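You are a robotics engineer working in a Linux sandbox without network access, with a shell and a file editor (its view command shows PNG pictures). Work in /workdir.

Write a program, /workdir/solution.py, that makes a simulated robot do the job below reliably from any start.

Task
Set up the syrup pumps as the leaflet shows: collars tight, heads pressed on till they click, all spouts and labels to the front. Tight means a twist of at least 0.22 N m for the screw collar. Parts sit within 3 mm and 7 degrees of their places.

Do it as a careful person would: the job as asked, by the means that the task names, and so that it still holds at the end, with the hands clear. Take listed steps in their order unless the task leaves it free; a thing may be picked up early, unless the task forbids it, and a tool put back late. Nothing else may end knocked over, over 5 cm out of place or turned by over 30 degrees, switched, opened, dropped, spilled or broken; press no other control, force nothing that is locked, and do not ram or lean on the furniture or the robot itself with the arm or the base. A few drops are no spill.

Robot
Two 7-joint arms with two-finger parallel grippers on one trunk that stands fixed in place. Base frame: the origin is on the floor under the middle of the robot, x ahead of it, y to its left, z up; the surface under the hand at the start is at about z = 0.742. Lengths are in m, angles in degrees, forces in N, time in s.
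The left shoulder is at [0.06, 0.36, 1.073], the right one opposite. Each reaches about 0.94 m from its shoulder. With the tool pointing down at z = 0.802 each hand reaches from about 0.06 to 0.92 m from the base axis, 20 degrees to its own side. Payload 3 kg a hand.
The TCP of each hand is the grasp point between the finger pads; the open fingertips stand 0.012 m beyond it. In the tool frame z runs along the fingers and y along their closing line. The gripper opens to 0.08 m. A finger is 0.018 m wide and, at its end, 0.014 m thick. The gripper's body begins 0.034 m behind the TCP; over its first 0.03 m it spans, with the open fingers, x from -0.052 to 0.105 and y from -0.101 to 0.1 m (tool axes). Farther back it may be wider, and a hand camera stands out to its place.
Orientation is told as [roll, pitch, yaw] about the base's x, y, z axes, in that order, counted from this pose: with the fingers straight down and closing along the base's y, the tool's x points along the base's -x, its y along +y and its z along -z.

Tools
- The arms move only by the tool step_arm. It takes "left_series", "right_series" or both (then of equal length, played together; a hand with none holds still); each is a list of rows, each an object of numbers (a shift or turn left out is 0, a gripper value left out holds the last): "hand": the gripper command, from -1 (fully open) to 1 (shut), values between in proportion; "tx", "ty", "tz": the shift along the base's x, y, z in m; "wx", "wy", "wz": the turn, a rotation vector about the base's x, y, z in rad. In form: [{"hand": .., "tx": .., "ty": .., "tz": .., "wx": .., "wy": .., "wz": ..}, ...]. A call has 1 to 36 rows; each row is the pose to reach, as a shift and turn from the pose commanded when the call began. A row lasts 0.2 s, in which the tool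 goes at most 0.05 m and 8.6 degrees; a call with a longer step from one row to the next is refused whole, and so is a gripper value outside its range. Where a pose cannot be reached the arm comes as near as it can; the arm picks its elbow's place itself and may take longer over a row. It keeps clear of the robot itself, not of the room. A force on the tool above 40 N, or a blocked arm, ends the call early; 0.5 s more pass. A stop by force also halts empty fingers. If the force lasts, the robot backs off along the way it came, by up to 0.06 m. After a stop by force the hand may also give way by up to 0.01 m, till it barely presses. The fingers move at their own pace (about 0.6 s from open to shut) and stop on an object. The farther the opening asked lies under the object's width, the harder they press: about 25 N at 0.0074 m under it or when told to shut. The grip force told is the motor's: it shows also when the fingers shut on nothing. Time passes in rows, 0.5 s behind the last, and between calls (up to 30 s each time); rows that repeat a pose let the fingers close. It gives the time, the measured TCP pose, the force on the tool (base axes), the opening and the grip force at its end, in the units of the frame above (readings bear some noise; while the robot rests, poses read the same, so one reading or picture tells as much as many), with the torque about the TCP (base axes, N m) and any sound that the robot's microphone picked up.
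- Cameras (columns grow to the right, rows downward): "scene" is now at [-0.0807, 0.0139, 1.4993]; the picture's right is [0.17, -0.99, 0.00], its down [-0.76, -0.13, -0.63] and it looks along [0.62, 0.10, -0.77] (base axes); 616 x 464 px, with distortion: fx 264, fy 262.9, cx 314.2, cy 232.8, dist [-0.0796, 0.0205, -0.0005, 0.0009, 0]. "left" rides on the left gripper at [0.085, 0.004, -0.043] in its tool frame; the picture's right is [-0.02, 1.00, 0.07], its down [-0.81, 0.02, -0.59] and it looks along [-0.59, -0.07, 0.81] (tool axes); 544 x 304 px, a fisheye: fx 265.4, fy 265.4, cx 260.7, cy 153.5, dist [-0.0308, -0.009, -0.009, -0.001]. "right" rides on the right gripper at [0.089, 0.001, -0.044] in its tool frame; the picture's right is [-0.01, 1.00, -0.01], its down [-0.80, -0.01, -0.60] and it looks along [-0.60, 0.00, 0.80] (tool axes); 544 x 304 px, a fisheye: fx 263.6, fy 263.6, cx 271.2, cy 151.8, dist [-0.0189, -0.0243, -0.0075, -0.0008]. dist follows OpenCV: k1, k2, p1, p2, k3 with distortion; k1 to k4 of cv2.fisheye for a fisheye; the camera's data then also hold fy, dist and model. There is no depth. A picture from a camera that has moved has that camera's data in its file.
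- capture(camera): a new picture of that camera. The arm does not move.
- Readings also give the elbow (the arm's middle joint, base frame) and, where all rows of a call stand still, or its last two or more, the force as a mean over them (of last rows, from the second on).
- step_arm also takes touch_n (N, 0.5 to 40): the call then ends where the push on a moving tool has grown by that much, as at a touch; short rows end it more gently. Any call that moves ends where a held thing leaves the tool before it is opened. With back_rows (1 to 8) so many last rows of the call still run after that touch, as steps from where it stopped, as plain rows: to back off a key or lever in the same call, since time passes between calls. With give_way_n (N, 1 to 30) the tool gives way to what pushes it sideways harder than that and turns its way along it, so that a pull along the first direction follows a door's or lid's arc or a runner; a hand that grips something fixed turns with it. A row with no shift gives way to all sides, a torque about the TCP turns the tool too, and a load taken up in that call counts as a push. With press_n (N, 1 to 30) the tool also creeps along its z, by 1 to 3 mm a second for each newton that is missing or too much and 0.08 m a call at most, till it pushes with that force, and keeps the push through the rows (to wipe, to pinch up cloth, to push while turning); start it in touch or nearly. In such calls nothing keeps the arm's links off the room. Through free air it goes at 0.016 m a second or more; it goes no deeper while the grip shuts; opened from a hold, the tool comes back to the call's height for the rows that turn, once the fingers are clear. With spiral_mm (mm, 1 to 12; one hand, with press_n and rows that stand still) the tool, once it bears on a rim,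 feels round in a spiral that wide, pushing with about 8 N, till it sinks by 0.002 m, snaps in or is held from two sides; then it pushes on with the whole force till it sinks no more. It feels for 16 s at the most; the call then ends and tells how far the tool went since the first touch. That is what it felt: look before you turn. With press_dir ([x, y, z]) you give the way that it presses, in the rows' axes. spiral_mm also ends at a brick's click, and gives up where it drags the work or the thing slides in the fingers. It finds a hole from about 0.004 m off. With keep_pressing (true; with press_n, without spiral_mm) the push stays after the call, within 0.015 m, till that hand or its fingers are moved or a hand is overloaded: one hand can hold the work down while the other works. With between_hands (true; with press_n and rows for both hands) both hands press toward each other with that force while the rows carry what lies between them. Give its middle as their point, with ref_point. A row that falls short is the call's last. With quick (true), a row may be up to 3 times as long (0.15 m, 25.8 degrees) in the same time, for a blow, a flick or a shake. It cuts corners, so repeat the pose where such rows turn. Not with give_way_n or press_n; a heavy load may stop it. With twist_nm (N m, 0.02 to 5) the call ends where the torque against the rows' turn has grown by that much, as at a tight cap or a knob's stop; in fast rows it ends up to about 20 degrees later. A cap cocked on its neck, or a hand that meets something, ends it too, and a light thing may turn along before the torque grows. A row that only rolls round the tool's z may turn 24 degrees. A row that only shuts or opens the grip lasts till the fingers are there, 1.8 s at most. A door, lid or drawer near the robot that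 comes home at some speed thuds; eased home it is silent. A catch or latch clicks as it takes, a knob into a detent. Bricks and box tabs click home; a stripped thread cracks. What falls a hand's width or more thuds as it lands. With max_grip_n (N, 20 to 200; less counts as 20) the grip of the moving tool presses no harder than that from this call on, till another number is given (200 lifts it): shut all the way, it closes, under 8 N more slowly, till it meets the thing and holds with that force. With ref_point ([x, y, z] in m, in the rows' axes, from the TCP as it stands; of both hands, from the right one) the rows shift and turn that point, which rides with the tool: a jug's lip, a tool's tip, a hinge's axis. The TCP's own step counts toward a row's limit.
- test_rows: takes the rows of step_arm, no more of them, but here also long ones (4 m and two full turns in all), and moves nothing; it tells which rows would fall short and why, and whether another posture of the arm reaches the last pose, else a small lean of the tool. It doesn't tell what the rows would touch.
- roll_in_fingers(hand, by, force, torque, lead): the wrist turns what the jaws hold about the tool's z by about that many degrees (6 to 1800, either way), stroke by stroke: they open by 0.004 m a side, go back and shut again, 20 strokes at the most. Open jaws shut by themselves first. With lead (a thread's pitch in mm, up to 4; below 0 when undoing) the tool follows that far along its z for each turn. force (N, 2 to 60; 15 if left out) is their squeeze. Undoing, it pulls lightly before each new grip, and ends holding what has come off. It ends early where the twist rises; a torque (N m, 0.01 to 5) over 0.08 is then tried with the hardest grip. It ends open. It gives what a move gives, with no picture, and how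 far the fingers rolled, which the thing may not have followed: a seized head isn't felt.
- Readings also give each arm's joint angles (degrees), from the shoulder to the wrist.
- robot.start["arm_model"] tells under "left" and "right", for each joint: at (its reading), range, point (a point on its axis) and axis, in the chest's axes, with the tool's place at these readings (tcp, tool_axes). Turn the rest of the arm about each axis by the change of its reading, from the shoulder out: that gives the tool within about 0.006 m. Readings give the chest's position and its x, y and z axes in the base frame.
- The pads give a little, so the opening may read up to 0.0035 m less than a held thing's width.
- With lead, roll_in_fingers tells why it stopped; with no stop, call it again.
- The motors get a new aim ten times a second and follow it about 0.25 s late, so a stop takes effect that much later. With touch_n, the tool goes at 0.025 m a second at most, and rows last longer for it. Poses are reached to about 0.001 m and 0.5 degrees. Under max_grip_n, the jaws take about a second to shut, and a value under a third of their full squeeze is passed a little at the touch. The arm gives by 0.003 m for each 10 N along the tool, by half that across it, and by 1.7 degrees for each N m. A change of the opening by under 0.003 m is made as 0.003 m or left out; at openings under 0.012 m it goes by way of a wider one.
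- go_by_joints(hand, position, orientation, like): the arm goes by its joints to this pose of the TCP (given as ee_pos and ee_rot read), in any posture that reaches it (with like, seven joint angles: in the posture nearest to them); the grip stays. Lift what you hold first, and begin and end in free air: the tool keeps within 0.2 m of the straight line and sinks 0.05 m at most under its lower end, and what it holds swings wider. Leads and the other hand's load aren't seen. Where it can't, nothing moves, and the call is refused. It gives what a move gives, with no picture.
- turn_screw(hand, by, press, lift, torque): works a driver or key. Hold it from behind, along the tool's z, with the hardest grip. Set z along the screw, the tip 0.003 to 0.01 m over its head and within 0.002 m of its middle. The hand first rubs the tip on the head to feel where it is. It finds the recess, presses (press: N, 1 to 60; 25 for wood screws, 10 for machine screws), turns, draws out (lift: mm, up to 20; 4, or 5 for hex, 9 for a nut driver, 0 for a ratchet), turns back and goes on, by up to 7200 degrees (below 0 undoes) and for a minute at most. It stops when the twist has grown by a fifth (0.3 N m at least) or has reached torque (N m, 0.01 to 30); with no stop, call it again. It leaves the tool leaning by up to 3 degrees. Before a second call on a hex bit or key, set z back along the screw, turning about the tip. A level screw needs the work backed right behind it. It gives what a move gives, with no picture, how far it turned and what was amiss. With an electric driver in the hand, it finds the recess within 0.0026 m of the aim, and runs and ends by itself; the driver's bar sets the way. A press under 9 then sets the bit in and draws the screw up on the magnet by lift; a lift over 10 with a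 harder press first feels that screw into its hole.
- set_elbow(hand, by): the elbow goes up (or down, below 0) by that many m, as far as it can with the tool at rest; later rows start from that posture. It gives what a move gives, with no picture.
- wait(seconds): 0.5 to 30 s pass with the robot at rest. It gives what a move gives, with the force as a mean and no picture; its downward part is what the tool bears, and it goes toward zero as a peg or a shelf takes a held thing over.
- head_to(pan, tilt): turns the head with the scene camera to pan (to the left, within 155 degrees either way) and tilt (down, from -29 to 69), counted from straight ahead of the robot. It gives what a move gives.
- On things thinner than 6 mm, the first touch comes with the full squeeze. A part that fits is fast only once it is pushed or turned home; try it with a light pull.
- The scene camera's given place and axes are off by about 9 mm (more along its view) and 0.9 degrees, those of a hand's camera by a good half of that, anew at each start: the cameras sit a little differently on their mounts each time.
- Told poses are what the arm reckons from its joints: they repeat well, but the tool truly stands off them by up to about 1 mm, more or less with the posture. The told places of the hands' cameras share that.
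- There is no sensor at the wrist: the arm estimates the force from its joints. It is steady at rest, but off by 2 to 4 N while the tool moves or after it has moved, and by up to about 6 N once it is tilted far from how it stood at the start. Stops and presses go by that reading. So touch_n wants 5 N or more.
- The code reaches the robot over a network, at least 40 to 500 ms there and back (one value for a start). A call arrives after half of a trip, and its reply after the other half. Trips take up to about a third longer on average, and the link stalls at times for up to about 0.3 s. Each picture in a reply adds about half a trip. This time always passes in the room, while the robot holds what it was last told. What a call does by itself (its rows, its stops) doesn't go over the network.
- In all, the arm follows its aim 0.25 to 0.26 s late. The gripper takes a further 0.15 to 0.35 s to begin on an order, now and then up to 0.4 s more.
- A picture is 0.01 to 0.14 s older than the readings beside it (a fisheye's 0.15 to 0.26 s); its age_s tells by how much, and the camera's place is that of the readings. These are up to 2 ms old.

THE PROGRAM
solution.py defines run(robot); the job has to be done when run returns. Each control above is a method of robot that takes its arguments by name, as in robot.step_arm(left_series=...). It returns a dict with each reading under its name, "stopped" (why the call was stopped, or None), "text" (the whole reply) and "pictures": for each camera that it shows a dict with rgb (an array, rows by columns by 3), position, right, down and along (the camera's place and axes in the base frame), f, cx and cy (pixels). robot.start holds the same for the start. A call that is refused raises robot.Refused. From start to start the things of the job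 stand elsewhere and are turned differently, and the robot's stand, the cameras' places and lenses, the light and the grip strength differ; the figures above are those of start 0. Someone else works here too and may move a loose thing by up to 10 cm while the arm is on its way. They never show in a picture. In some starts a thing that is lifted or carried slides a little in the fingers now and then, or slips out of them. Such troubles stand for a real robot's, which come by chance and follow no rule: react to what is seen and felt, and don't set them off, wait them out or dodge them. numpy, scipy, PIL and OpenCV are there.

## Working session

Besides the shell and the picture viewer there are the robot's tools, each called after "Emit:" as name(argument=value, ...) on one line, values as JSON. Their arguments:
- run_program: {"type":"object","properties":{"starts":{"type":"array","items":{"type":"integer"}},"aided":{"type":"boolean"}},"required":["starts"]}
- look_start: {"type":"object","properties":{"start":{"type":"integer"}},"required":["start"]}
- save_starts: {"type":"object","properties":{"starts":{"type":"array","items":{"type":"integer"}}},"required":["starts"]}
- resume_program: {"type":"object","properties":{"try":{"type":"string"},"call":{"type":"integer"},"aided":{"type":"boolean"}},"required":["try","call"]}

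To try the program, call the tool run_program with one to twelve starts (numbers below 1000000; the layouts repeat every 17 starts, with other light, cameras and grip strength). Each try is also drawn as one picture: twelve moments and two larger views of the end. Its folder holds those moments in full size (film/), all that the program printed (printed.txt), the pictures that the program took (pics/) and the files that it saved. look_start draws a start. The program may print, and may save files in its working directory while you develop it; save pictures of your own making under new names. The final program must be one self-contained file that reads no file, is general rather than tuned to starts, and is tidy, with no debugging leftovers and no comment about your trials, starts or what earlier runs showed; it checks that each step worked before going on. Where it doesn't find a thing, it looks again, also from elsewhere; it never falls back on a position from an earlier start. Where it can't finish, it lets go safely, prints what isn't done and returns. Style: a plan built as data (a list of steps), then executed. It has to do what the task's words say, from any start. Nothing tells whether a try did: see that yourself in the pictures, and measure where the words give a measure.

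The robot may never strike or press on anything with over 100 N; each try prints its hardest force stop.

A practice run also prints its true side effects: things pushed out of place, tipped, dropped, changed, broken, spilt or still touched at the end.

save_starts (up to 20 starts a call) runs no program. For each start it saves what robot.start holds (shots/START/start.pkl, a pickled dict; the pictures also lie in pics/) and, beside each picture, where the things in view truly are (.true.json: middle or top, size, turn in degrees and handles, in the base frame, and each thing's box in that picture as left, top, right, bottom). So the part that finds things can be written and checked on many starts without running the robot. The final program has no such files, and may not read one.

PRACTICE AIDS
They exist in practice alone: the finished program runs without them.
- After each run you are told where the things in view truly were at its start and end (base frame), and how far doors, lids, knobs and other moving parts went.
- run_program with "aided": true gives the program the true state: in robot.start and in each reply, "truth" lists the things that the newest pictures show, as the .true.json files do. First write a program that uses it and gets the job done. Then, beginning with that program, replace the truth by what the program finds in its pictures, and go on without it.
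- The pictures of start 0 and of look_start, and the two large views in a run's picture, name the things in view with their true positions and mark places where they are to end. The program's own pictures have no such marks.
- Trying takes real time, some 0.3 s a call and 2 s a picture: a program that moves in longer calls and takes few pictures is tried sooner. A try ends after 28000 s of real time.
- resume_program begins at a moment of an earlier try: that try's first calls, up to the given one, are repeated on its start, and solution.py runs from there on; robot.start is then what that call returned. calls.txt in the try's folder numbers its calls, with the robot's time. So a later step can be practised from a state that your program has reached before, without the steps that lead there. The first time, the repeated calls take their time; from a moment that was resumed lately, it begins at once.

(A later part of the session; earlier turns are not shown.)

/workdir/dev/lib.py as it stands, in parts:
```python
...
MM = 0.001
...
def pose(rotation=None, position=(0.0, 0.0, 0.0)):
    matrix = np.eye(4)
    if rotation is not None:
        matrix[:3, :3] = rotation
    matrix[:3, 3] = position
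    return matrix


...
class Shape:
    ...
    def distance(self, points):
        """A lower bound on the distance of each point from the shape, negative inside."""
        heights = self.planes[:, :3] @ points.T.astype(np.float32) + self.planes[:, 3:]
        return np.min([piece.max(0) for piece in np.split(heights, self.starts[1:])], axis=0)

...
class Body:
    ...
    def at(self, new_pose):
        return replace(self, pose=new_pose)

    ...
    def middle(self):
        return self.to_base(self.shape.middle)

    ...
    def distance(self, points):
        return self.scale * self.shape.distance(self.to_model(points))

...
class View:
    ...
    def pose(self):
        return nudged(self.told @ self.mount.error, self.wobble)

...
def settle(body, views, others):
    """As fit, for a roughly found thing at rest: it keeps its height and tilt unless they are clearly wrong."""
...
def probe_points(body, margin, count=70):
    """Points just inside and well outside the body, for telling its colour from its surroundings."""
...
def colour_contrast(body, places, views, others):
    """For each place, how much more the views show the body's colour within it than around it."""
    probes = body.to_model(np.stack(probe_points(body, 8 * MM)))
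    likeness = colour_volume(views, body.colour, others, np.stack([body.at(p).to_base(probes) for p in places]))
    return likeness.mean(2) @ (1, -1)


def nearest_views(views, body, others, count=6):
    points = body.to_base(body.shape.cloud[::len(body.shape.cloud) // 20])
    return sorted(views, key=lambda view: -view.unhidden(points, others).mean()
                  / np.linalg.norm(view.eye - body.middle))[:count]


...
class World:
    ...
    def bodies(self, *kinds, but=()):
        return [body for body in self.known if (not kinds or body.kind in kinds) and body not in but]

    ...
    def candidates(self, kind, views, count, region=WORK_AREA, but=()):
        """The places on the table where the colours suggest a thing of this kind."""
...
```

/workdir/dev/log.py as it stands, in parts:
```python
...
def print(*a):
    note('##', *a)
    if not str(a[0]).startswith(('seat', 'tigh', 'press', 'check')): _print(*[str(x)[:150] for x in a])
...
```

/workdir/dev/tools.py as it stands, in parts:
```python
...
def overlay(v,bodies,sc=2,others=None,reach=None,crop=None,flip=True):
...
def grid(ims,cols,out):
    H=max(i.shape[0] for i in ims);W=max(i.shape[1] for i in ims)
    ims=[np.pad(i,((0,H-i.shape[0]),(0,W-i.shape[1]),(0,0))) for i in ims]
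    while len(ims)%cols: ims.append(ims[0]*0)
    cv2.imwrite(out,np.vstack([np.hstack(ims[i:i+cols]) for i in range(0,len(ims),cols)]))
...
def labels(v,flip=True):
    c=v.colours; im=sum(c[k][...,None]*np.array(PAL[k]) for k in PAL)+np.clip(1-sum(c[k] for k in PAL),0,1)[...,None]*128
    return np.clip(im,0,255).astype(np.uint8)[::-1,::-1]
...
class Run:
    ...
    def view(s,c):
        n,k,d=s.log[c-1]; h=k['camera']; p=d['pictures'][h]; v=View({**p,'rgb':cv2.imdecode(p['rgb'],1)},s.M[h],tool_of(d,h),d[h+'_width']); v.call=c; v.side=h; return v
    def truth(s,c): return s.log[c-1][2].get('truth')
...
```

```bash
cd /workdir && cat src/30_fit.py; sed -n 1,200p dev/tools.py
```

```text
# ---------------------------------------------------------------------------------------------- edge fitting

@dataclass
class Edges:
    """Points on a body's edges as one picture shows them."""
    points: np.ndarray      # in the base frame
    pixels: np.ndarray
    normals: np.ndarray     # across the edge in the picture, outward on an outline
    gains: np.ndarray       # pixels along the normal for each m that the point moves
    outline: np.ndarray     # whether the body ends here


def visible_edges(body, view, others, inner=False, limit=260):
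    """Points on the body's outline and, if asked, on its inner edges."""
    shape, eye = body.shape, view.eye
    sight = body.to_model(eye) - shape.edge_points
    facing = np.einsum("nij,nj->ni", shape.edge_normals, sight) > 0
    sharp = np.einsum("ni,ni->n", shape.edge_normals[:, 0], shape.edge_normals[:, 1]) < 0.5
    rim = facing[:, 0] != facing[:, 1]
    chosen = np.flatnonzero(rim | (sharp & facing[:, 0] & inner))
    outward = unit(shape.edge_normals[chosen].sum(1)) @ body.pose[:3, :3].T
    points = body.to_base(shape.edge_points[chosen])
    across = unit(np.cross(shape.edge_directions[chosen] @ body.pose[:3, :3].T, points - eye))
    across *= np.where(np.einsum("ni,ni->n", across, outward) < 0, -1, 1)[:, None]
    probes = points + 0.4 * MM * np.where(rim[chosen, None], across, outward)
    own = body.entry(eye, probes)
    keep = np.flatnonzero(own > 1 if inner else np.isinf(own))
    keep = keep[view.unhidden(probes[keep] + 1.5 * MM * unit(eye - probes[keep]), others, 0.5 * MM,
                              fingers=body is not view.pads)]
    keep = keep[::len(keep) // (limit * (3 if inner else 1)) + 1]
    points, across = points[keep], across[keep]
    pixels = view.project(points)[0]
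    slopes = (view.project(points[:, None] + 0.1 * MM * np.eye(3))[0] - pixels[:, None]) / (0.1 * MM)
    along = np.einsum("nij,ni->nj", slopes, np.cross(across, points - eye))
    normals = unit(along[:, ::-1] * (1, -1))
    normals *= np.where(np.einsum("nij,ni,nj->n", slopes, across, normals) < 0, -1, 1)[:, None]
    return Edges(points, pixels, normals, np.einsum("nij,nj->ni", slopes, normals), np.isinf(own[keep]))


def match_edges(body, view, edges, reach):
    """How many pixels along its normal each edge lies in the picture, and how clear it is there (0 to 1)."""
    steps = np.arange(-reach - 2.0, reach + 2.1, 0.5)
    line = edges.pixels[:, None] + steps[:, None] * edges.normals[:, None]
    aside = 1.5 * (edges.normals[:, ::-1] * (1, -1))[:, None]
    profile = sum(view.sample(view.light, line + side * aside) for side in (-1, 0, 1)) / 3
    change = np.linalg.norm(profile[:, 4:-2] - profile[:, 2:-4], axis=-1)
    before, peak, after = change[:, :-2], change[:, 1:-1], change[:, 2:]
    logs = np.log(profile ** (1 / GAMMA) + 25)
    contrast = np.linalg.norm(logs[:, 6:-2] - logs[:, 2:-6], axis=-1)
    own = view.sample(view.colours[body.colour] - view.colours["table"], line)
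    if body.colour == "dark":
        own = 0.3 * own - logs @ (-1, 0.7, 2)
    right_way = np.where(edges.outline[:, None], np.clip(0.4 + 1.2 * (own[:, :-8] - own[:, 8:]), 0.1, 1), 1)
    merit = ((peak >= before) & (peak > after)) * right_way * contrast ** 2 / (contrast ** 2 + 0.09 ** 2)
    offsets = steps[4:-4]
    best = np.argmax(merit ** 2 * contrast ** 0.3 * np.exp(-(offsets / reach) ** 2), axis=1)
    at = np.arange(len(best)), best
    bend = np.minimum(before[at] - 2 * peak[at] + after[at], -1e-6)
    return offsets[best] + np.clip(0.25 * (before[at] - after[at]) / bend, -0.5, 0.5), merit[at]


def edge_equations(body, view, others, reach):
    """Edges, their offsets in the picture, and robust weights."""
    inner = body.kind in ("rack", "trough") and reach <= 3
    edges = visible_edges(body, view, [other for other in others if other is not body], inner)
    offsets, merit = match_edges(body, view, edges, reach)
    return edges, offsets, merit / (1 + (offsets / (0.3 * reach)) ** 2)


def motion_rows(edges, pivot):
    """How each edge offset answers to a twist about the pivot."""
    return np.hstack([edges.gains, np.cross(edges.points - pivot, edges.gains)])


def fit(body, views, others, slack, reaches, stray=0.6 * MM):
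    """Moves the body onto its edges in the views; returns the share of its visible edges that they confirm.

    slack is how far each part of a twist may be expected to go (or their covariance), and stray how far the body
    may seem to lie off in a single view."""
    start, strays, confirmed = body.pose, np.zeros((len(views), 3)), 0.0
    prior = np.eye(6 + strays.size) / stray ** 2
    prior[:6, :6] = np.linalg.inv(np.diag(np.square(slack)) if np.ndim(slack) == 1 else slack)
    for reach in reaches:
        normal, pull = prior.copy(), prior @ np.r_[twist_between(body.pose, start), -strays.ravel()]
        seen = confirmed = 0.0
        for i, view in enumerate(views):
            edges, offsets, weights = edge_equations(body.at(shift(strays[i]) @ body.pose), view, others, reach)
            rows = np.hstack([motion_rows(edges, body.pose[:3, 3]), edges.gains])
            where = np.r_[:6, 6 + 3 * i:9 + 3 * i]
            normal[np.ix_(where, where)] += EDGE_TRUST * rows.T @ (rows * weights[:, None])
            pull[where] += EDGE_TRUST * rows.T @ (offsets * weights)
            seen, confirmed = seen + len(weights), confirmed + weights.sum()
        step = np.linalg.solve(normal, pull)
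        body.pose, strays = nudged(body.pose, step[:6]), strays + step[6:].reshape(-1, 3)
        confirmed /= max(seen, 12)
    return confirmed


def settle(body, views, others):
    """As fit, for a roughly found thing at rest: it keeps its height and tilt unless they are clearly wrong."""
    wide = (20, 20, 14, 14) * (body.kind in ("rack", "stand", "board", "holder"))
    level = fit(body, views, others, LEVEL_SLACK, wide + FAR[1:])
    tipped = body.at(body.pose)
    free = fit(tipped, views, others, FREE_SLACK, FAR[2:])
    before, after = body.corners[:, 2], tipped.corners[:, 2]
    clear_change = 6 * MM if after.min() < before.min() - 2.5 * MM else 4 * MM
    if free > level + 0.08 and (np.abs(after - before).max() > clear_change or level < 0.25):
        body.pose = tipped.pose
        return free
    return level


def calibrate(world, views, bodies, reaches):
    """Fits the bodies' places, the kit's scale, the table's height and the cameras' mounts to all views at once.

    Each hand's own finger pads help, since they are where the tool is."""
    mounts = list({id(view.mount): view.mount for view in views}.values())
    column = {id(thing): 2 + 6 * i for i, thing in enumerate([*mounts, *views, *bodies])}
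    size = 2 + 6 * len(column)

    def block(thing):
        return column[id(thing)] + np.arange(6)

    for reach in reaches:
        normal, pull = np.zeros((size, size)), np.zeros(size)
        normal[[0, 1], [0, 1]] = 1 / np.square([0.03, world.table_slack])
        priors = [(m, MOUNT_SLACK, twist_between(m.error, pose())) for m in mounts]
        priors += [(view, WOBBLE_SLACK, -view.wobble) for view in views]
        priors += [(body, LEVEL_SLACK, np.zeros(6)) for body in bodies]
        for thing, slack, wish in priors:
            normal[block(thing), block(thing)] += 1 / slack ** 2
            pull[block(thing)] += wish / slack ** 2
        for view, body in itertools.product(views, bodies):
            edges, offsets, weights = edge_equations(body, view, world.bodies(), reach)
            camera = -motion_rows(edges, view.eye)
            growth = np.einsum("ni,ni->n", edges.gains, edges.points - (*body.pose[:2, 3], world.table))
            rows = np.column_stack([growth, edges.gains[:, 2], camera @ np.kron(np.eye(2), view.told[:3, :3]),
                                    camera, motion_rows(edges, body.pose[:3, 3])])
            where = np.r_[0, 1, block(view.mount), block(view), block(body)]
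            normal[np.ix_(where, where)] += EDGE_TRUST * rows.T @ (rows * weights[:, None])
            pull[where] += EDGE_TRUST * rows.T @ (offsets * weights)
        for view in (view for view in views if view.pads):
            edges, offsets, weights = edge_equations(view.pads, view, [], reach + 2)
            rows, where = -motion_rows(edges, view.eye), block(view.mount)
            offsets, rows = offsets + rows @ view.wobble, rows @ np.kron(np.eye(2), view.told[:3, :3])
            normal[np.ix_(where, where)] += PAD_TRUST * rows.T @ (rows * weights[:, None])
            pull[where] += PAD_TRUST * rows.T @ (offsets * weights)
        step = np.linalg.solve(normal, pull)
        world.resize(1 + step[0], step[1])
        for mount in mounts:
            mount.error = nudged(mount.error, step[block(mount)])
        for view in views:
            view.wobble = view.wobble + step[block(view)]
        for body in bodies:
            body.pose = nudged(body.pose, step[block(body)] * (1, 1, 0, 0, 0, 1))


EDGE_TRUST, PAD_TRUST = 0.25, 0.08
MOUNT_SLACK = np.array([4 * MM] * 3 + [0.008] * 3)
WOBBLE_SLACK = np.array([0.3 * MM] * 3 + [0.0008] * 3)
LEVEL_SLACK = np.array([10 * MM, 10 * MM, 0.01 * MM, 1e-4, 1e-4, 0.3])
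FREE_SLACK = np.array([10 * MM, 10 * MM, 3 * MM, 0.15, 0.15, 0.3])
STILL_SLACK = np.array([0.8 * MM, 0.8 * MM, 0.01 * MM, 1e-4, 1e-4, 0.012])
NEAR, FAR = (4, 3, 3, 2, 2), (15, 11, 8, 6, 4, 3, 2, 2)


import sys,pickle,time,glob,json; sys.path.insert(0,'/workdir/dev')
import lib
from lib import *
np.set_printoptions(suppress=True,linewidth=200)
def overlay(v,bodies,sc=2,others=None,reach=None,crop=None,flip=True):
    im=cv2.resize(np.clip(v.image,0,255).astype(np.uint8)[...,::-1],None,fx=sc,fy=sc,interpolation=cv2.INTER_CUBIC)
    for b in bodies:
        e=visible_edges(b,v,[o for o in (others or bodies) if o is not b],b.kind in('rack','trough'),2000)
        for p in e.pixels: cv2.circle(im,tuple(np.int32(((p+.5)*sc-.5)*16)),10,(0,255,0),-1,cv2.LINE_AA,4)
        if reach:
            o,m=match_edges(b,v,e,reach)
            for p,w in zip(e.pixels+e.normals*o[:,None],m):
                if w>.3: cv2.circle(im,tuple(np.int32(((p+.5)*sc-.5)*16)),8,(0,0,255),-1,cv2.LINE_AA,4)
    if crop:
        c=v.project(bodies[0].middle)[0]*sc; im=cv2.getRectSubPix(im,(crop[0],crop[1]),(float(round(np.clip(c[0],0,im.shape[1]-1))),float(round(np.clip(c[1],0,im.shape[0]-1)))))
    return np.ascontiguousarray(im[::-1,::-1] if flip else im)
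def grid(ims,cols,out):
    H=max(i.shape[0] for i in ims);W=max(i.shape[1] for i in ims)
    ims=[np.pad(i,((0,H-i.shape[0]),(0,W-i.shape[1]),(0,0))) for i in ims]
    while len(ims)%cols: ims.append(ims[0]*0)
    cv2.imwrite(out,np.vstack([np.hstack(ims[i:i+cols]) for i in range(0,len(ims),cols)]))
def truth_bodies(truth):
    s=[t['size'][0]/.22 for t in truth if 'trough' in t['name']]+[t['size'][2]/.155 for t in truth if 'stem' in t['name']][:1]; s=np.mean(s); out=[]
    for t in truth:
        if t['name'].split()[-1] not in('trough','plate','bottle','stem','collar','head'): continue
        a,k=t['name'].split(); sh=shape_of(k); R=turn(Z,t['yaw']+(90 if k!='plate' else 90))
        b=Body(k,sh,shift(t['centre'])@R@shift(-s*sh.middle),s,COLOURS[k],a if a in FLAVOURS else None); b.tilt=t['tilt']; out.append(b)
    return out
def tool_of(r,h): return pose(Rotation.from_euler('xyz',r[h+'_ee_rot'],degrees=True).as_matrix(),r[h+'_ee_pos'])@DOWN
SURV=[34,35,36,20,21,22,23,24,25,26,27,28,29,30,31]
def load_survey(n):
    d=pickle.load(open(glob.glob(f'/workdir/runs/00[67]_start{n}/survey.pkl')[-1],'rb')); M={h:Mount() for h in SIDES}; V=[]
    for x in d[1:]:
        h=x['cam']; V.append(View(x['pic'],M[h],tool_of(x['read'],h),.08)); V[-1].side=h
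    return V,M,d[0]['truth']
PAL=dict(vivid=(60,0,255),dark=(0,0,0),white=(255,255,255),wood=(0,170,0),table=(200,120,60))
def labels(v,flip=True):
    c=v.colours; im=sum(c[k][...,None]*np.array(PAL[k]) for k in PAL)+np.clip(1-sum(c[k] for k in PAL),0,1)[...,None]*128
    return np.clip(im,0,255).astype(np.uint8)[::-1,::-1]
def load_cal(n):
    V,M,T=load_survey(n); W=World(); W.scale,W.table,rp,m=pickle.load(open('/workdir/tmp/cals.pkl','rb'))[n]; W.table_slack=1e-6
    for h in M: M[h].error,M[h].table_tint=m[h]; M[h].known=True
    W.known.append(replace(W.new_body('rack'),pose=rp)); return W,V,T
def best_views(b,V,k=1): return sorted([v for v in V if v.unhidden(b.to_base(b.shape.corners),[]).all()] or V,key=lambda v:np.linalg.norm(v.eye-b.middle))[:k]
from scipy.spatial import cKDTree
def paramfit(P,mk,inst,reaches,slack=LEVEL_SLACK,spacing=4.):
    """inst: (body, views, others)"""
    K=list(P); n=len(K); S=lambda P:Shape(mk(type('g',(),P)),spacing)
    for reach in reaches:
        sh=S(P); tree=cKDTree(sh.edge_points); D=[]
        for k in K:
            s2=S({**P,k:P[k]+.002}); dd,i=cKDTree(s2.edge_points).query(sh.edge_points); D.append(np.where(dd[:,None]<1e-5,(s2.edge_points[i]-sh.edge_points)/.002,0))
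        D=np.array(D); N=n+6*len(inst); A=np.zeros((N,N)); g=np.zeros(N); A[range(n),range(n)]=.5; res=[]
        for j,(b,V,oth) in enumerate(inst):
            b.shape=sh; Db=b.scale*D@b.pose[:3,:3].T; wv=n+6*j+np.arange(6); wh=np.r_[np.arange(n),wv]; A[wv,wv]+=1/slack**2; ws=[]
            for v in V:
                e,o,w=edge_equations(b,v,oth,reach); idx=tree.query(b.to_model(e.points))[1]
                rows=np.column_stack([np.einsum('kni,ni->nk',Db[:,idx],e.gains),motion_rows(e,b.pose[:3,3])])
                A[np.ix_(wh,wh)]+=.25*rows.T@(rows*w[:,None]); g[wh]+=.25*rows.T@(o*w); ws+=list(w)
            res.append(np.mean(ws))
        st=np.linalg.solve(A,g)
        for i,k in enumerate(K): P[k]+=st[i]
        for j,(b,V,oth) in enumerate(inst): b.pose=nudged(b.pose,st[n+6*j:][:6])
    print(np.round(res,2),{k:round(float(x),1) for k,x in P.items()})
def line_pose(bs,z):
    p=np.array(sorted([b.pose[:3,3] for b in bs],key=lambda c:c[1])); return shift((*(p[0]+p[-1])[:2]/2,z))@turn(Z,heading(p[-1]-p[0])-90)
def err(b,T):
    c=[t for t in T if t['name'].endswith(b.kind) and (not b.flavour or b.flavour in t['name'])]
    if not c: return None
    t=min(c,key=lambda t:np.linalg.norm(b.middle-t['centre'])); per={'trough':180,'stem':1e-9,'collar':1e-9}.get(b.kind,360)
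    return np.r_[(b.middle-t['centre'])*1e3,(heading(-b.pose[:3,1])-t['yaw']+per/2)%per-per/2,angle_between(b.pose[:3,2],Z)-t['tilt']].round(1)
def load_found(n): return [Body(k,shape_of(k),p,s,COLOURS[k],f) for k,f,p,s in pickle.load(open(f'/workdir/tmp/found{n}.pkl','rb'))]
def crops(b,views,oth,size=95,sc=2,reach=None):
    ims=[]
    for v in views:
        p=np.clip(v.project(b.middle)[0],size/2-5,v.size-size/2+5).round()
        for im in(overlay(v,[b] if reach else [],sc,oth,reach,flip=False),cv2.resize(labels(v)[::-1,::-1],None,fx=sc,fy=sc)): ims.append(cv2.getRectSubPix(im,(int(size*sc),)*2,tuple(map(float,p*sc))))
    return ims
class Run:
    """Run('014_start3'): .view(call) .world(i snap) .snaps .truth(call)"""
    def __init__(s,name):
        s.name=name; d=pickle.load(open(glob.glob(f'/workdir/runs/*{name}/log.pkl')[-1],'rb')); s.__dict__.update(log=d['log'],snaps=d['snaps'],start=d['start'],w=d['world'],homes=d.get('homes'))
        s.M={h:Mount(e,True,t) for h,(e,t) in d['mounts'].items()}; s.caps=[i+1 for i,l in enumerate(s.log) if l[0]=='capture']
        cur=dict(s.start)
        for l in s.log: cur.update(l[2]); l[2].update({k:v for k,v in cur.items() if k.startswith(('left_','right_'))})
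    @lru_cache(40)
    def view(s,c):
        n,k,d=s.log[c-1]; h=k['camera']; p=d['pictures'][h]; v=View({**p,'rgb':cv2.imdecode(p['rgb'],1)},s.M[h],tool_of(d,h),d[h+'_width']); v.call=c; v.side=h; return v
    def truth(s,c): return s.log[c-1][2].get('truth')
    def at(s,c,tag=None):
        return s.state([x for x in s.snaps if x[0]<=c and tag in(None,x[1])][-1])
    def state(s,x):
        W=World(); W.table,W.scale,W.outline,W.bare=(*s.w,None)[:4]; W.table_slack=1e-6
        W.known=[Body(k,shape_of(k),p,sc,COLOURS[k],f,*r) for k,f,p,sc,*r in x[2]]
        return W,(W.known[x[3]] if x[3] is not None else None),[s.view(i) for i in x[4]]
def fake_rig(r,W):
    class F: start=r.start; Refused=KeyError
    rig=Rig(F); rig.world=rig.planner.world=W
    for a,h in zip(rig.arms,r.homes): a.home=h; a.mount=r.M[a.side]
    return rig
```

```bash
cd /workdir; dev/L 021_start16 228 460 150 | grep -v "step_arm\|go_by" | head -50; sed -n 1,60p src/25_colour.py; cat src/10_models.py
```

```text
[237] confirm False 0.07 moved 0.0 0.0 err -139.4 -30.0 32.6 yaw 20 tilt 0/90
[242] remeasure False 0.06 0.08 moved 0.0 0.0 err -139.4 -30.0 32.6 yaw 20 tilt 0/90
[252] search_for moved 0.0 0.0 err -139.4 -30.0 32.6 yaw 20 tilt 0/90
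[252] -> [0.593 0.19 0.807]
[260] remeasure False 0.05 0.05 moved 0.0 0.0 err -139.4 -30.0 32.6 yaw 20 tilt 0/90
[290] search_for moved 0.0 0.0 err -139.4 -30.0 32.6 yaw 20 tilt 0/90
[290] -> [0.593 0.19 0.807]
[301] remeasure False 0.05 0.06 moved 0.0 0.0 err -139.4 -30.0 32.6 yaw 20 tilt 0/90
[331] search_for moved 172.2 164.2 err -18.0 7.0 -0.6 yaw 178 tilt 90/90
[331] -> [0.714 0.227 0.773]
[341] table shows through bottle
[341] remeasure False 0.25 0.28 moved 0.0 0.0 err -18.0 7.0 -0.6 yaw 178 tilt 90/90
[341] ## seat maple bottle (bay 1): bottle is not to be found
[343] recovered
[351] table shows through bottle
[351] remeasure False 0.24 0.28 moved 0.0 0.0 err -18.0 7.0 -0.6 yaw 178 tilt 90/90
[362] search_for moved 0.0 0.0 err -18.0 7.0 -0.6 yaw 178 tilt 90/90
[362] -> [0.714 0.227 0.773]
[372] table shows through bottle
[372] remeasure False 0.26 0.27 moved 0.0 0.0 err -18.0 7.0 -0.6 yaw 178 tilt 90/90
[403] search_for moved 0.0 0.0 err -18.0 7.0 -0.6 yaw 178 tilt 90/90
[403] -> [0.714 0.227 0.773]
[413] table shows through bottle
[413] remeasure False 0.25 0.29 moved 0.0 0.0 err -18.0 7.0 -0.6 yaw 178 tilt 90/90
[443] search_for moved 9.5 4.5 err -11.7 2.5 -0.6 yaw 173 tilt 90/90
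[443] -> [0.72 0.222 0.773]
[453] remeasure False 0.17 0.2 moved 0.0 0.0 err -11.7 2.5 -0.6 yaw 173 tilt 90/90
[453] ## seat maple bottle (bay 1): bottle is not to be found
[455] recovered
[455] STEP seat berry bottle (bay 2) t 924 cpu 147
[460] confirm True 0.61 0.61 0.63 moved 0.4 0.1 err -0.6 0.7 -0.5 yaw -90 tilt 0/0
[460] find_print 0.5 0.94 0.05 0.5 moved 0.0 90.0 err -0.6 0.7 -0.5 yaw 0 tilt 0/0
[460] legs [('left', 50, 0, 'lean', 0, [0.59, 0.115, 0.753])] True from [0.463 0.57 0.801]

def colour_logs(rgb):
    """Redness, yellowness and brightness; a camera's cast and the light only add to these."""
    logs = np.log(rgb + 6)
    return np.stack([logs[..., 0] - logs[..., 1], logs[..., 1] - logs[..., 2], logs.max(-1)], -1)


def rises(values, low, high):
    """0 at low, 1 at high."""
    return np.clip((values - low) / (high - low), 0, 1)


def learn_table_tint(views, height):
    """Notes on each mount how its camera shows the table top: as the most common hue in the work area."""
    area = np.stack(np.meshgrid(np.linspace(0.4, 0.8, 40), np.linspace(-0.4, 0.6, 100), [height]), -1).reshape(-1, 3)
    for mount in {view.mount for view in views}:
        samples = [view.sample(view.image, pixels[inside])
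                   for view in views if view.mount is mount for pixels, inside in [view.project(area)]]
        logs = colour_logs(np.vstack(samples))
        hues = logs * (1, 1, 0.1)
        mount.table_tint = logs[::10][KDTree(hues).query_ball_point(hues[::10], 0.07, return_length=True).argmax()]
        for reach in (0.07, 0.05):
            alike = np.linalg.norm((logs - mount.table_tint)[:, :2], axis=1) < reach
            mount.table_tint = np.median(logs[alike], axis=0)


def table_mask(logs):
    """The even stretches of a picture that have the table's colour somewhere; sheen and soft shadows belong to them."""
    smooth = cv2.GaussianBlur(logs * np.float32([2, 2, 1]), (0, 0), 1.0)
    slope = np.sqrt(sum(np.square(change).sum(-1) for change in np.gradient(smooth, axis=(0, 1))))
    tint = np.linalg.norm(smooth[..., :2], axis=-1) / 2
    stretches = ndimage.label(ndimage.binary_opening((slope < 0.028) & (tint < 0.2), np.ones((3, 3))))[0]
    share = np.bincount(stretches.ravel(), ((tint < 0.05) & (logs[..., 2] > -0.6)).ravel()) / np.bincount(stretches.ravel())
    return (share > 0.2)[stretches] & (stretches > 0)


def colour_maps(view):
    """For each material, how much every pixel looks like it (0 to 1). Colours count from the table's."""
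    logs = (colour_logs(view.image) - view.mount.table_tint).astype(np.float32)
    table = table_mask(logs)
    red, yellow, light = np.moveaxis(logs, -1, 0)
    if table.mean() > 0.03:
        light = light - np.percentile(light[table], 60).astype(np.float32)
    warm = red + yellow
    saturation = np.maximum(warm, red + 0.1) - 0.2
    chroma = np.exp(light) * (1 - np.exp(-saturation))
    tinted = rises(warm, 0.04, 0.13)
    vivid = rises(saturation - 0.5 * light, 0.45, 0.8) * rises(chroma, 0.15, 0.3)
    wood = (1 - vivid) * rises(saturation, 0.14, 0.3) * rises(light, -0.7, -0.3)
    bright = (1 - vivid) * rises(light + 0.55 * tinted, 0.15, 0.55)
    maps = {"vivid": vivid, "wood": wood, "white": bright * rises(saturation, 0.45, 0.2),
            "metal": bright * rises(saturation, 0.6, 0.25),
            "dark": rises(chroma, 0.36, 0.2) * rises(light - tinted, -0.65, -1.3)}
    for name in ("wood", "white"):
        maps[name] = cv2.morphologyEx(maps[name], cv2.MORPH_OPEN, np.ones((3, 3)))
    return {"table": table.astype(np.float32), **{name: likeness * ~table for name, likeness in maps.items()}}

# ---------------------------------------------------------------------------------------------- models
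# Each part is drawn as it sits in the finished station: its foot at z = 0 and its front toward -x.

BAY_PITCH, FLOOR = 84.3, 5.7
POCKET_X, SLOT_X, TRAY_X = 42.2, -8.6, -51.0
POCKET_TOP, SLOT_TOP, TRAY_TOP = 37.7, 18.2, 10.2
BAYS = (BAY_PITCH, 0.0, -BAY_PITCH)
FINGERTIP, PALM = 12.0, 34.0
STAND_PITCH, STAND_FOOT, HOLDER_FOOT = 58.5, 6.3, 5.0
COLOURS = {"rack": "metal", "leaflet": "metal", "leaflet foot": "metal", "stand": "wood", "holder": "wood",
           "board": "wood", "bottle": "vivid", "plate": "vivid", "stem": "white", "trough": "dark",
           "collar": "dark", "head": "dark"}


@lru_cache(None)
def shape_of(kind):
    if kind == "rack":
        pieces = [box(74, 132, (0, 5)), box(82.8, 140.3, (4.8, FLOOR)),
                  *walls(TRAY_X, 0, 31, 114.4, 3, (FLOOR, TRAY_TOP))]
        for y in BAYS:
            pieces += walls(POCKET_X, y, 33.2, 33.2, 2.7, (FLOOR, POCKET_TOP))
            pieces += walls(SLOT_X, y, 6.1, 30, 2.2, (FLOOR, SLOT_TOP))
        return Shape(pieces, 5.0)
    return Shape(*{
        "trough": ([box(23, 106.7, (0, 3)), *walls(0, 0, 25.9, 109.6, 3, (1.8, 19))], 4.0),
        "plate": ([box(2.7, 25.8, (0, 37.3))], 2.0),
        "bottle": ([rounded_square((26, 5, 0), (28.1, 6.2, 3), (28.1, 6.2, 92), (26, 6.2, 97), (16.5, 16, 103)),
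                    lathe((16.5, 100), (16.5, 118.5))], 4.0),
        "stem": ([lathe((2.9, 0), (2.9, 66), sides=12), lathe((3, 63), (10.7, 79), (10.7, 109)),
                  lathe((15.6, 108.5), (15.6, 112)), lathe((7.1, 111), (7.1, 143.3)),
                  lathe((3.5, 143), (3.5, 152), (2.8, 154.7), sides=12)], 2.5),
        "collar": ([lathe((21, 0), (22.3, 1.2), (22.3, 18.7), (21.2, 20.3), sides=40)], 3.0),
        "head": ([lathe((10.4, 0), (11.4, 1), (11.4, 21)),
                  lathe((15.5, 19.3), (16.7, 20.5), (16.7, 25.6), (15.5, 26.7), sides=32),
                  rod((0, 0, 20.2), (-69.6, 0, 17.1), 4), rod((-68.1, 0, 17.6), (-77, 0, 9.3), 4)], 2.5),
        "leaflet": ([[(x, y, z) for x, z in ((0, 0), (144, 265), (170, 0)) for y in (-210, 210)]], 12.0),
        "leaflet foot": ([box((0, 40), 210, (0, 6))], 8.0),
        "stand": ([box(41.3, 94, (0, 5)), box(25, (84, 94), (5, 110)), box(25, (-94, -84), (5, 110)),
                   box(25, 94, (109, 115))], 6.0),
        "holder": ([box(20.4, 114.6, (0, 5)), box((3.6, 20.4), 114.6, (0, 17)),
                    box((-20.4, -3.6), 114.6, (0, 17))], 5.0),
        "board": ([box(30.6, 79, (0, 12.5))], 5.0),
    }[kind])


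@lru_cache(None)
def finger_shape(opening_mm):
    """Both fingers in the tool frame, as the hand's camera sees them."""
    half = opening_mm / 2
    pad = box(9, (half, half + 15), (-6, FINGERTIP))
    shank = np.vstack([box(9, (half + 8, half + 15), (-6, -5)), box(10.5, (half + 16, half + 27), (-24, -23))])
    root = box(10.5, (half + 9, half + 27), (-36, -22))
    return Shape([piece * (1, side, 1) for piece in (pad, shank, root) for side in (-1, 1)], 10.0)


@lru_cache(None)
def pad_shape():
    """The dark pads of the open fingers."""
    return Shape([box(8.8, (39.7 * side, 49.5 * side), (-5.8, 9.8)) for side in (-1, 1)], 1.5)


@lru_cache(None)
def gripper_shape(opening_mm):
    """The room that the fingers, palm, camera and wrist take in the tool frame, also on their way in."""
    half = opening_mm / 2
    pad = box(9, (half, half + 15), (-36, FINGERTIP))
    shank = np.vstack([box(9, (half, half + 15), (-6, -5)), box(10.5, (half, half + 28), (-36, -22))])
    palm = np.vstack([box(15, 100, (-PALM - 1, -PALM)), box(31, 102, (-110, -42))])
    return Shape([piece * (1, side, 1) for piece in (pad, shank) for side in (-1, 1)]
                 + [palm, box((-53, 0), 22, (-110, -42)), box((0, 109), 30, (-110, -38)),
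                    lathe((92, -135), (92, -103), sides=12), lathe((70, -270), (70, -130), sides=8)], 14.0)


@dataclass(eq=False)
class Body:
    """A shape at a place."""
    kind: str
    shape: Shape
    pose: np.ndarray
    scale: float = 1.0
    colour: str = None      # the colour map that shows it
    flavour: str = None
    steady: bool = True     # whether nothing is known to have moved it since it was measured
    fast: bool = False      # whether it is screwed, clamped or clicked in place
    fallen: bool = False    # whether it has fallen and is yet to be found
    tint: np.ndarray = None

    def to_base(self, points):
        return apply(self.pose, self.scale * np.asarray(points))

    def to_model(self, points):
        return apply(inverse(self.pose), points) / self.scale

    def at(self, new_pose):
        return replace(self, pose=new_pose)

    @property
    def middle(self):
        return self.to_base(self.shape.middle)

    @property
    def corners(self):
        return self.to_base(self.shape.corners)

    def distance(self, points):
        return self.scale * self.shape.distance(self.to_model(points))

    def entry(self, eye, points, margin=0.0):
        """As Shape.entry, in the base frame."""
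        shares = np.full(len(points), np.inf)
        miss = np.linalg.norm(np.cross(unit(points - eye), self.middle - eye), axis=1)
        near = miss < self.scale * self.shape.radius + 2 * margin
        if near.any():
            shares[near] = self.shape.entry(self.to_model(eye), self.to_model(points[near]), margin)
        return shares
```

```bash
cd /workdir && dev/p <<'E'
r=Run('021_start16')
W,p,v=r.at(352,'search_for')
views=v+[r.view(c) for c in r.caps if 351<c<=362]
print([x.call for x in views])
T=[t for t in r.truth(views[-1].call) if 'maple b' in t['name']]; print(T)
spot=p.middle[:2]; region=np.array([spot-.13,spot+.13])
tr=W.candidates('bottle',views,12,region,[p]); oth=W.bodies(but=[p])
for t in tr:
    m0=t.middle.copy(); near=nearest_views(views,t,oth); e=settle(t,near,oth); c=colour_contrast(t,[t.pose],near,oth)[0]; inner=probe_points(t,6*MM)[0]
    print(m0.round(3),t.middle.round(3),t.pose[:3,2].round(2),round(e,2),round(c,2),[(o.kind,np.mean(o.distance(inner)<-2*MM).round(2)) for o in oth if np.mean(o.distance(inner)<-2*MM)>0])
ims=[]
for x in views[:2]+views[4:6]: ims+= [overlay(x,[p]+W.bodies('leaflet'),1), labels(x)]
grid(ims,2,'tmp/a.png')
E
```

```text
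[345, 347, 349, 351, 353, 355, 358, 360, 362]
[{'name': 'maple bottle', 'centre': [0.732, 0.22, 0.774], 'size': [0.051, 0.051, 0.107], 'yaw': -111.0, 'tilt': 90, 'foot_top_z': [0.748, 0.799]}]
[0.716 0.229 0.773] [0.713 0.227 0.773] [-0.93  0.35  0.  ] 0.23 0.08 []
[0.698 0.235 0.801] [0.697 0.232 0.801] [-0.  0.  1.] 0.08 0.07 []
[0.698 0.235 0.801] [0.699 0.234 0.801] [-0.  0.  1.] 0.06 0.09 []
[0.698 0.235 0.801] [0.696 0.235 0.801] [-0.  0.  1.] 0.07 0.07 []
[0.8   0.211 0.801] [0.798 0.212 0.801] [-0.  0.  1.] 0.07 0.04 [('leaflet', np.float64(0.19))]
[0.8   0.211 0.801] [0.797 0.211 0.801] [-0. -0.  1.] 0.07 0.02 [('leaflet', np.float64(0.19))]
[0.8   0.211 0.801] [0.801 0.212 0.801] [ 0. -0.  1.] 0.08 -0.03 [('leaflet', np.float64(0.2))]
[0.776 0.181 0.801] [0.778 0.181 0.801] [-0.  0.  1.] 0.06 0.07 [('leaflet', np.float64(0.04))]
[0.776 0.181 0.801] [0.777 0.181 0.801] [-0. -0.  1.] 0.06 -0.01 [('leaflet', np.float64(0.04))]
[0.776 0.181 0.801] [0.776 0.182 0.801] [0. 0. 1.] 0.06 0.02 [('leaflet', np.float64(0.04))]
[0.842 0.229 0.801] [0.843 0.23  0.801] [ 0. -0.  1.] 0.15 0.02 [('leaflet', np.float64(0.73))]
[0.842 0.229 0.801] [0.842 0.232 0.801] [-0.  0.  1.] 0.1 0.0 [('leaflet', np.float64(0.7))]
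[0.842 0.229 0.801] [0.841 0.228 0.801] [-0. -0.  1.] 0.1 0.01 [('leaflet', np.float64(0.69))]
```

View /workdir/tmp/a.png

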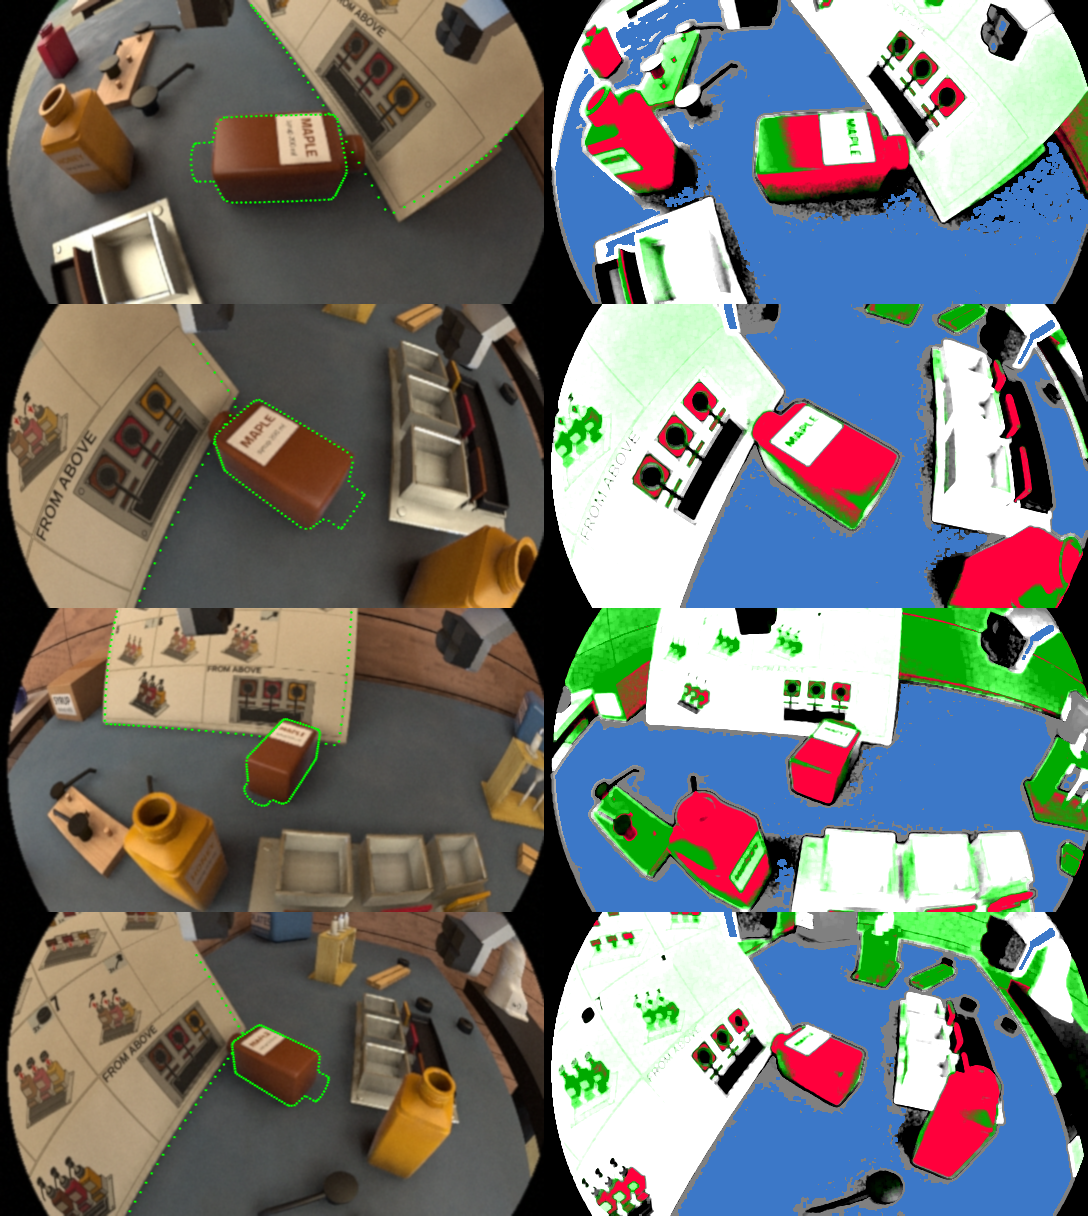

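```bash
cd /workdir && cat src/20_camera.py; sed -n 95,206p src/00_geometry.py
```

```text
# ---------------------------------------------------------------------------------------------- cameras

GAMMA = 2.2


@dataclass(eq=False)
class Mount:
    """How a camera truly sits, counted from the place that the robot tells for it."""
    error: np.ndarray = field(default_factory=pose)
    known: bool = False
    table_tint: np.ndarray = None


class View:
    """One picture of a hand's fisheye camera."""

    def __init__(self, picture, mount, tool, opening):
        axes = np.column_stack([picture["right"], picture["down"], picture["along"]])
        self.told = pose(Rotation.from_matrix(axes).as_matrix(), picture["position"])
        self.mount = mount
        self.wobble = np.zeros(6)
        self.focal = np.array([picture["f"], picture["fy"]])
        self.centre = np.array([picture["cx"], picture["cy"]])
        self.distortion = picture["dist"]
        self.light = cv2.GaussianBlur(np.asarray(picture["rgb"], np.float32) ** GAMMA, (0, 0), 0.7)
        self.image = self.light ** (1 / GAMMA)
        self.size = np.array(self.image.shape[1::-1])
        self.fingers = Body("fingers", finger_shape(round(opening / MM)), tool)
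        self.pads = Body("pads", pad_shape(), tool, colour="dark") if opening > 0.0795 else None

    @property
    def pose(self):
        return nudged(self.told @ self.mount.error, self.wobble)

    @property
    def eye(self):
        return self.pose[:3, 3]

    @cached_property
    def colours(self):
        return colour_maps(self)

    def project(self, points):
        """Pixels of the points, and whether each lies in the picture."""
        local = apply(inverse(self.pose), points)
        k = self.distortion
        aside = np.maximum(np.hypot(local[..., 0], local[..., 1]), 1e-9)
        angle = np.arctan2(aside, local[..., 2])
        square = angle ** 2
        bent = angle * (1 + square * (k[0] + square * (k[1] + square * (k[2] + square * k[3]))))
        pixels = local[..., :2] * (bent / aside)[..., None] * self.focal + self.centre
        return pixels, (angle < 1.0) & ((pixels > 3) & (pixels < self.size - 4)).all(-1)

    def sample(self, image, pixels):
        flat = np.clip(pixels, -9, 9999).reshape(-1, 2).astype(np.float32)
        grid = np.resize(flat, (len(flat) // 256 + 1, 256, 2))
        values = cv2.remap(image, grid, None, cv2.INTER_LINEAR, borderMode=cv2.BORDER_REPLICATE)
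        return values.reshape(-1, *image.shape[2:])[:len(flat)].reshape(pixels.shape[:-1] + image.shape[2:])

    def unhidden(self, points, bodies, margin=1.0 * MM, fingers=True):
        """Which points lie in the picture with neither the fingers nor one of the bodies in front of them."""
        eye = self.eye
        free = self.project(points)[1]
        blockers = [(body, margin) for body in bodies]
        if fingers:
            blockers.append((self.fingers, 1.5 * MM if self.mount.known else 8 * MM))
        for body, room in blockers:
            free[free] = body.entry(eye, points[free], room) > 1
        return free

    def depth_map(self, bodies, colour):
        """For each pixel, how far off it can show something new of this colour, given the fingers and the bodies."""
        depth = np.full(self.image.shape[:2], 9.0, np.float32)
        pieces = [(0 if colour in LOOKS_LIKE.get(body.kind, [body.colour]) else
                   np.linalg.norm(piece - self.eye, axis=1).max(), piece)
                  for body in [*bodies, self.fingers] for piece in map(body.to_base, body.shape.pieces)]
        for distance, piece in sorted(pieces, key=lambda entry: -entry[0]):
            pixels, inside = self.project(piece)
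            if inside.any():
                cv2.fillConvexPoly(depth, cv2.convexHull(pixels.round().astype(np.int32)), float(distance))
        return cv2.erode(depth, np.ones((5, 5) if self.mount.known else (31, 31)))


LOOKS_LIKE = {"rack": ("white", "metal"), "leaflet": ("white", "metal", "wood", "dark")}



def roll_pitch_yaw(matrix):
    with warnings.catch_warnings():
        warnings.simplefilter("ignore")
        return Rotation.from_matrix(matrix[:3, :3]).as_euler("xyz", degrees=True)


def heading(vector):
    return float(np.degrees(np.arctan2(vector[1], vector[0])))


class Shape:
    """A union of convex pieces, with points along its edges and points on its surface."""

    def __init__(self, pieces, spacing=3.0):
        pieces = [np.asarray(piece, float) * MM for piece in pieces]
        hulls = [ConvexHull(piece) for piece in pieces]
        faces = [np.unique(hull.equations.round(7) + 0.0, axis=0) for hull in hulls]
        self.pieces, self.corners = pieces, np.vstack(pieces)
        self.low, self.high = self.corners.min(0), self.corners.max(0)
        self.middle = (self.low + self.high) / 2
        self.radius = np.linalg.norm(self.corners - self.middle, axis=1).max()
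        self.planes = np.vstack(faces).astype(np.float32)
        self.starts = np.cumsum([0] + [len(planes) for planes in faces[:-1]])
        edges = np.vstack([self._edge_samples(hull, spacing * MM) for hull in hulls])
        edges = edges[self.distance(edges[:, 0] + 0.2 * MM * unit(edges[:, 2] + edges[:, 3])) > 0]
        self.edge_points, self.edge_directions, self.edge_normals = edges[:, 0], edges[:, 1], edges[:, 2:]
        skin = np.vstack([self._face_samples(*both, max(spacing, 3.0) * MM) for both in zip(pieces, faces)])
        skin = skin[self.distance(skin[:, 0] + 0.2 * MM * skin[:, 1]) > 0]
        self.skin, self.skin_normals = skin[:, 0], skin[:, 1]
        cloud = np.vstack([self.edge_points, self.skin])
        self.cloud = cloud[np.unique(np.round(cloud / (spacing * MM)), axis=0, return_index=True)[1]]

    @staticmethod
    def _edge_samples(hull, spacing):
        """Rows of point, direction and the normals of the two faces that meet there."""
        edges = {}
        for face, (corners, neighbours) in enumerate(zip(hull.simplices, hull.neighbors)):
            for opposite, other in enumerate(neighbours):
                normals = hull.equations[[face, other], :3]
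                if normals[0] @ normals[1] < 0.9999:
                    edges[tuple(sorted(np.delete(corners, opposite)))] = normals
        rows = []
        for ends, normals in sorted(edges.items()):
            start, end = hull.points[list(ends)]
            count = max(1, int(np.linalg.norm(end - start) / spacing + 0.37))
            direction = unit(end - start)
            rows += [[start + (end - start) * (i + 0.5) / count, direction, *normals] for i in range(count)]
        return np.array(rows)

    @staticmethod
    def _face_samples(corners, planes, spacing):
        """Rows of point and normal."""
        rows = []
        for plane in planes:
            own = corners[np.abs(corners @ plane[:3] + plane[3]) < 1e-6]
            middle = own.mean(0)
            axes = np.linalg.svd(own - middle)[2][:2]
            counts = (np.abs((own - middle) @ axes.T).max(0) / spacing).astype(int)
            grid = np.stack(np.meshgrid(*[np.arange(-n, n + 1) for n in counts]), -1).reshape(-1, 2)
            points = middle + spacing * grid @ axes
            points = points[(points @ planes[:, :3].T + planes[:, 3]).max(1) < 1e-6]
            rows.append(np.stack([points, np.broadcast_to(plane[:3], points.shape)], 1))
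        return np.vstack(rows)

    def distance(self, points):
        """A lower bound on the distance of each point from the shape, negative inside."""
        heights = self.planes[:, :3] @ points.T.astype(np.float32) + self.planes[:, 3:]
        return np.min([piece.max(0) for piece in np.split(heights, self.starts[1:])], axis=0)

    def entry(self, eye, points, margin=0.0):
        """Where each ray from the eye enters the shape, as a share of the way to its point (inf: nowhere)."""
        room = (margin - self.planes[:, :3] @ eye - self.planes[:, 3]).astype(np.float32)[:, None]
        speed = self.planes[:, :3] @ (points - eye).T.astype(np.float32)
        share = room / np.where(np.abs(speed) < 1e-9, np.float32(1e-9), speed)
        enters = np.split(np.where(speed <= -1e-9, share, np.float32(0)), self.starts[1:])
        leaves = np.split(np.where(speed > -1e-9, share, np.float32(np.inf)), self.starts[1:])
        enter, leave = np.array([e.max(0) for e in enters]), np.array([e.min(0) for e in leaves])
        return np.where(enter < leave, enter, np.inf).min(0)


def box(x, y, z):
    """Corners of a box; each argument is a half width or a (low, high) pair."""
    return np.array(list(itertools.product(*[(-v, v) if np.isscalar(v) else v for v in (x, y, z)])), float)


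def lathe(*rings, sides=24):
    """A solid of revolution about z from (radius, height) pairs."""
    angles = np.arange(sides) * 2 * np.pi / sides
    return np.array([[r * np.cos(a), r * np.sin(a), z] for r, z in rings for a in angles])


def rounded_square(*rings):
    """A solid from level squares with round corners, given as (half width, corner radius, height)."""
    arc = np.radians([0, 30, 60, 90])
    return np.array([[sx * (half - r + r * np.cos(a)), sy * (half - r + r * np.sin(a)), z]
                     for half, r, z in rings for sx in (-1, 1) for sy in (-1, 1) for a in arc])


def rod(start, end, radius):
    along = np.subtract(end, start, dtype=float)
    return apply(shift(start) @ swing(Z, along), lathe((radius, 0), (radius, np.linalg.norm(along)), sides=12))


def walls(x, y, half_x, half_y, thickness, heights):
    """Four walls round a rectangle with these outer half widths."""
    long = [box((s * half_x, s * (half_x - thickness)), half_y, heights) for s in (-1, 1)]
    short = [box(half_x, (s * half_y, s * (half_y - thickness)), heights) for s in (-1, 1)]
    return [wall + (x, y, 0) for wall in long + short]
```

```bash
cd /workdir && for r in runs/019* runs/020* runs/021_start1[0456]; do echo "== $r"; grep -A1 "slipped out" $r/log.txt | grep "##" | cut -c1-40 | tr '\n' ';'; echo; done; grep -h "search_for" runs/020*/log.txt runs/021*/log.txt | wc -l
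```

```text
== runs/019_start0
[129] ## seat the berry plate (bay 2): t;
== runs/019_start3

== runs/019_start5

== runs/019_start8
[93] ## seat the maple plate (bay 1): th;[132] ## seat the maple plate (bay 1): t;[215] ## seat the berry plate (bay 2): t;
== runs/020_start0
[222] ## seat the honey plate (bay 3): t;[340] ## seat the honey bottle (bay 3): ;
== runs/020_start1

== runs/020_start2

== runs/020_start4

== runs/020_start6

== runs/020_start7

== runs/020_start8
[347] ## seat the stem (bay 2): the stem;
== runs/020_start9
[85] ## seat the maple plate (bay 1): th;[385] ## seat the collar (bay 1): the co;
== runs/021_start10

== runs/021_start14
[707] ## seat the head (bay 2): the head;[760] ## seat the head (bay 2): the head;
== runs/021_start15
[88] ## seat the maple plate (bay 1): th;
== runs/021_start16

108
```

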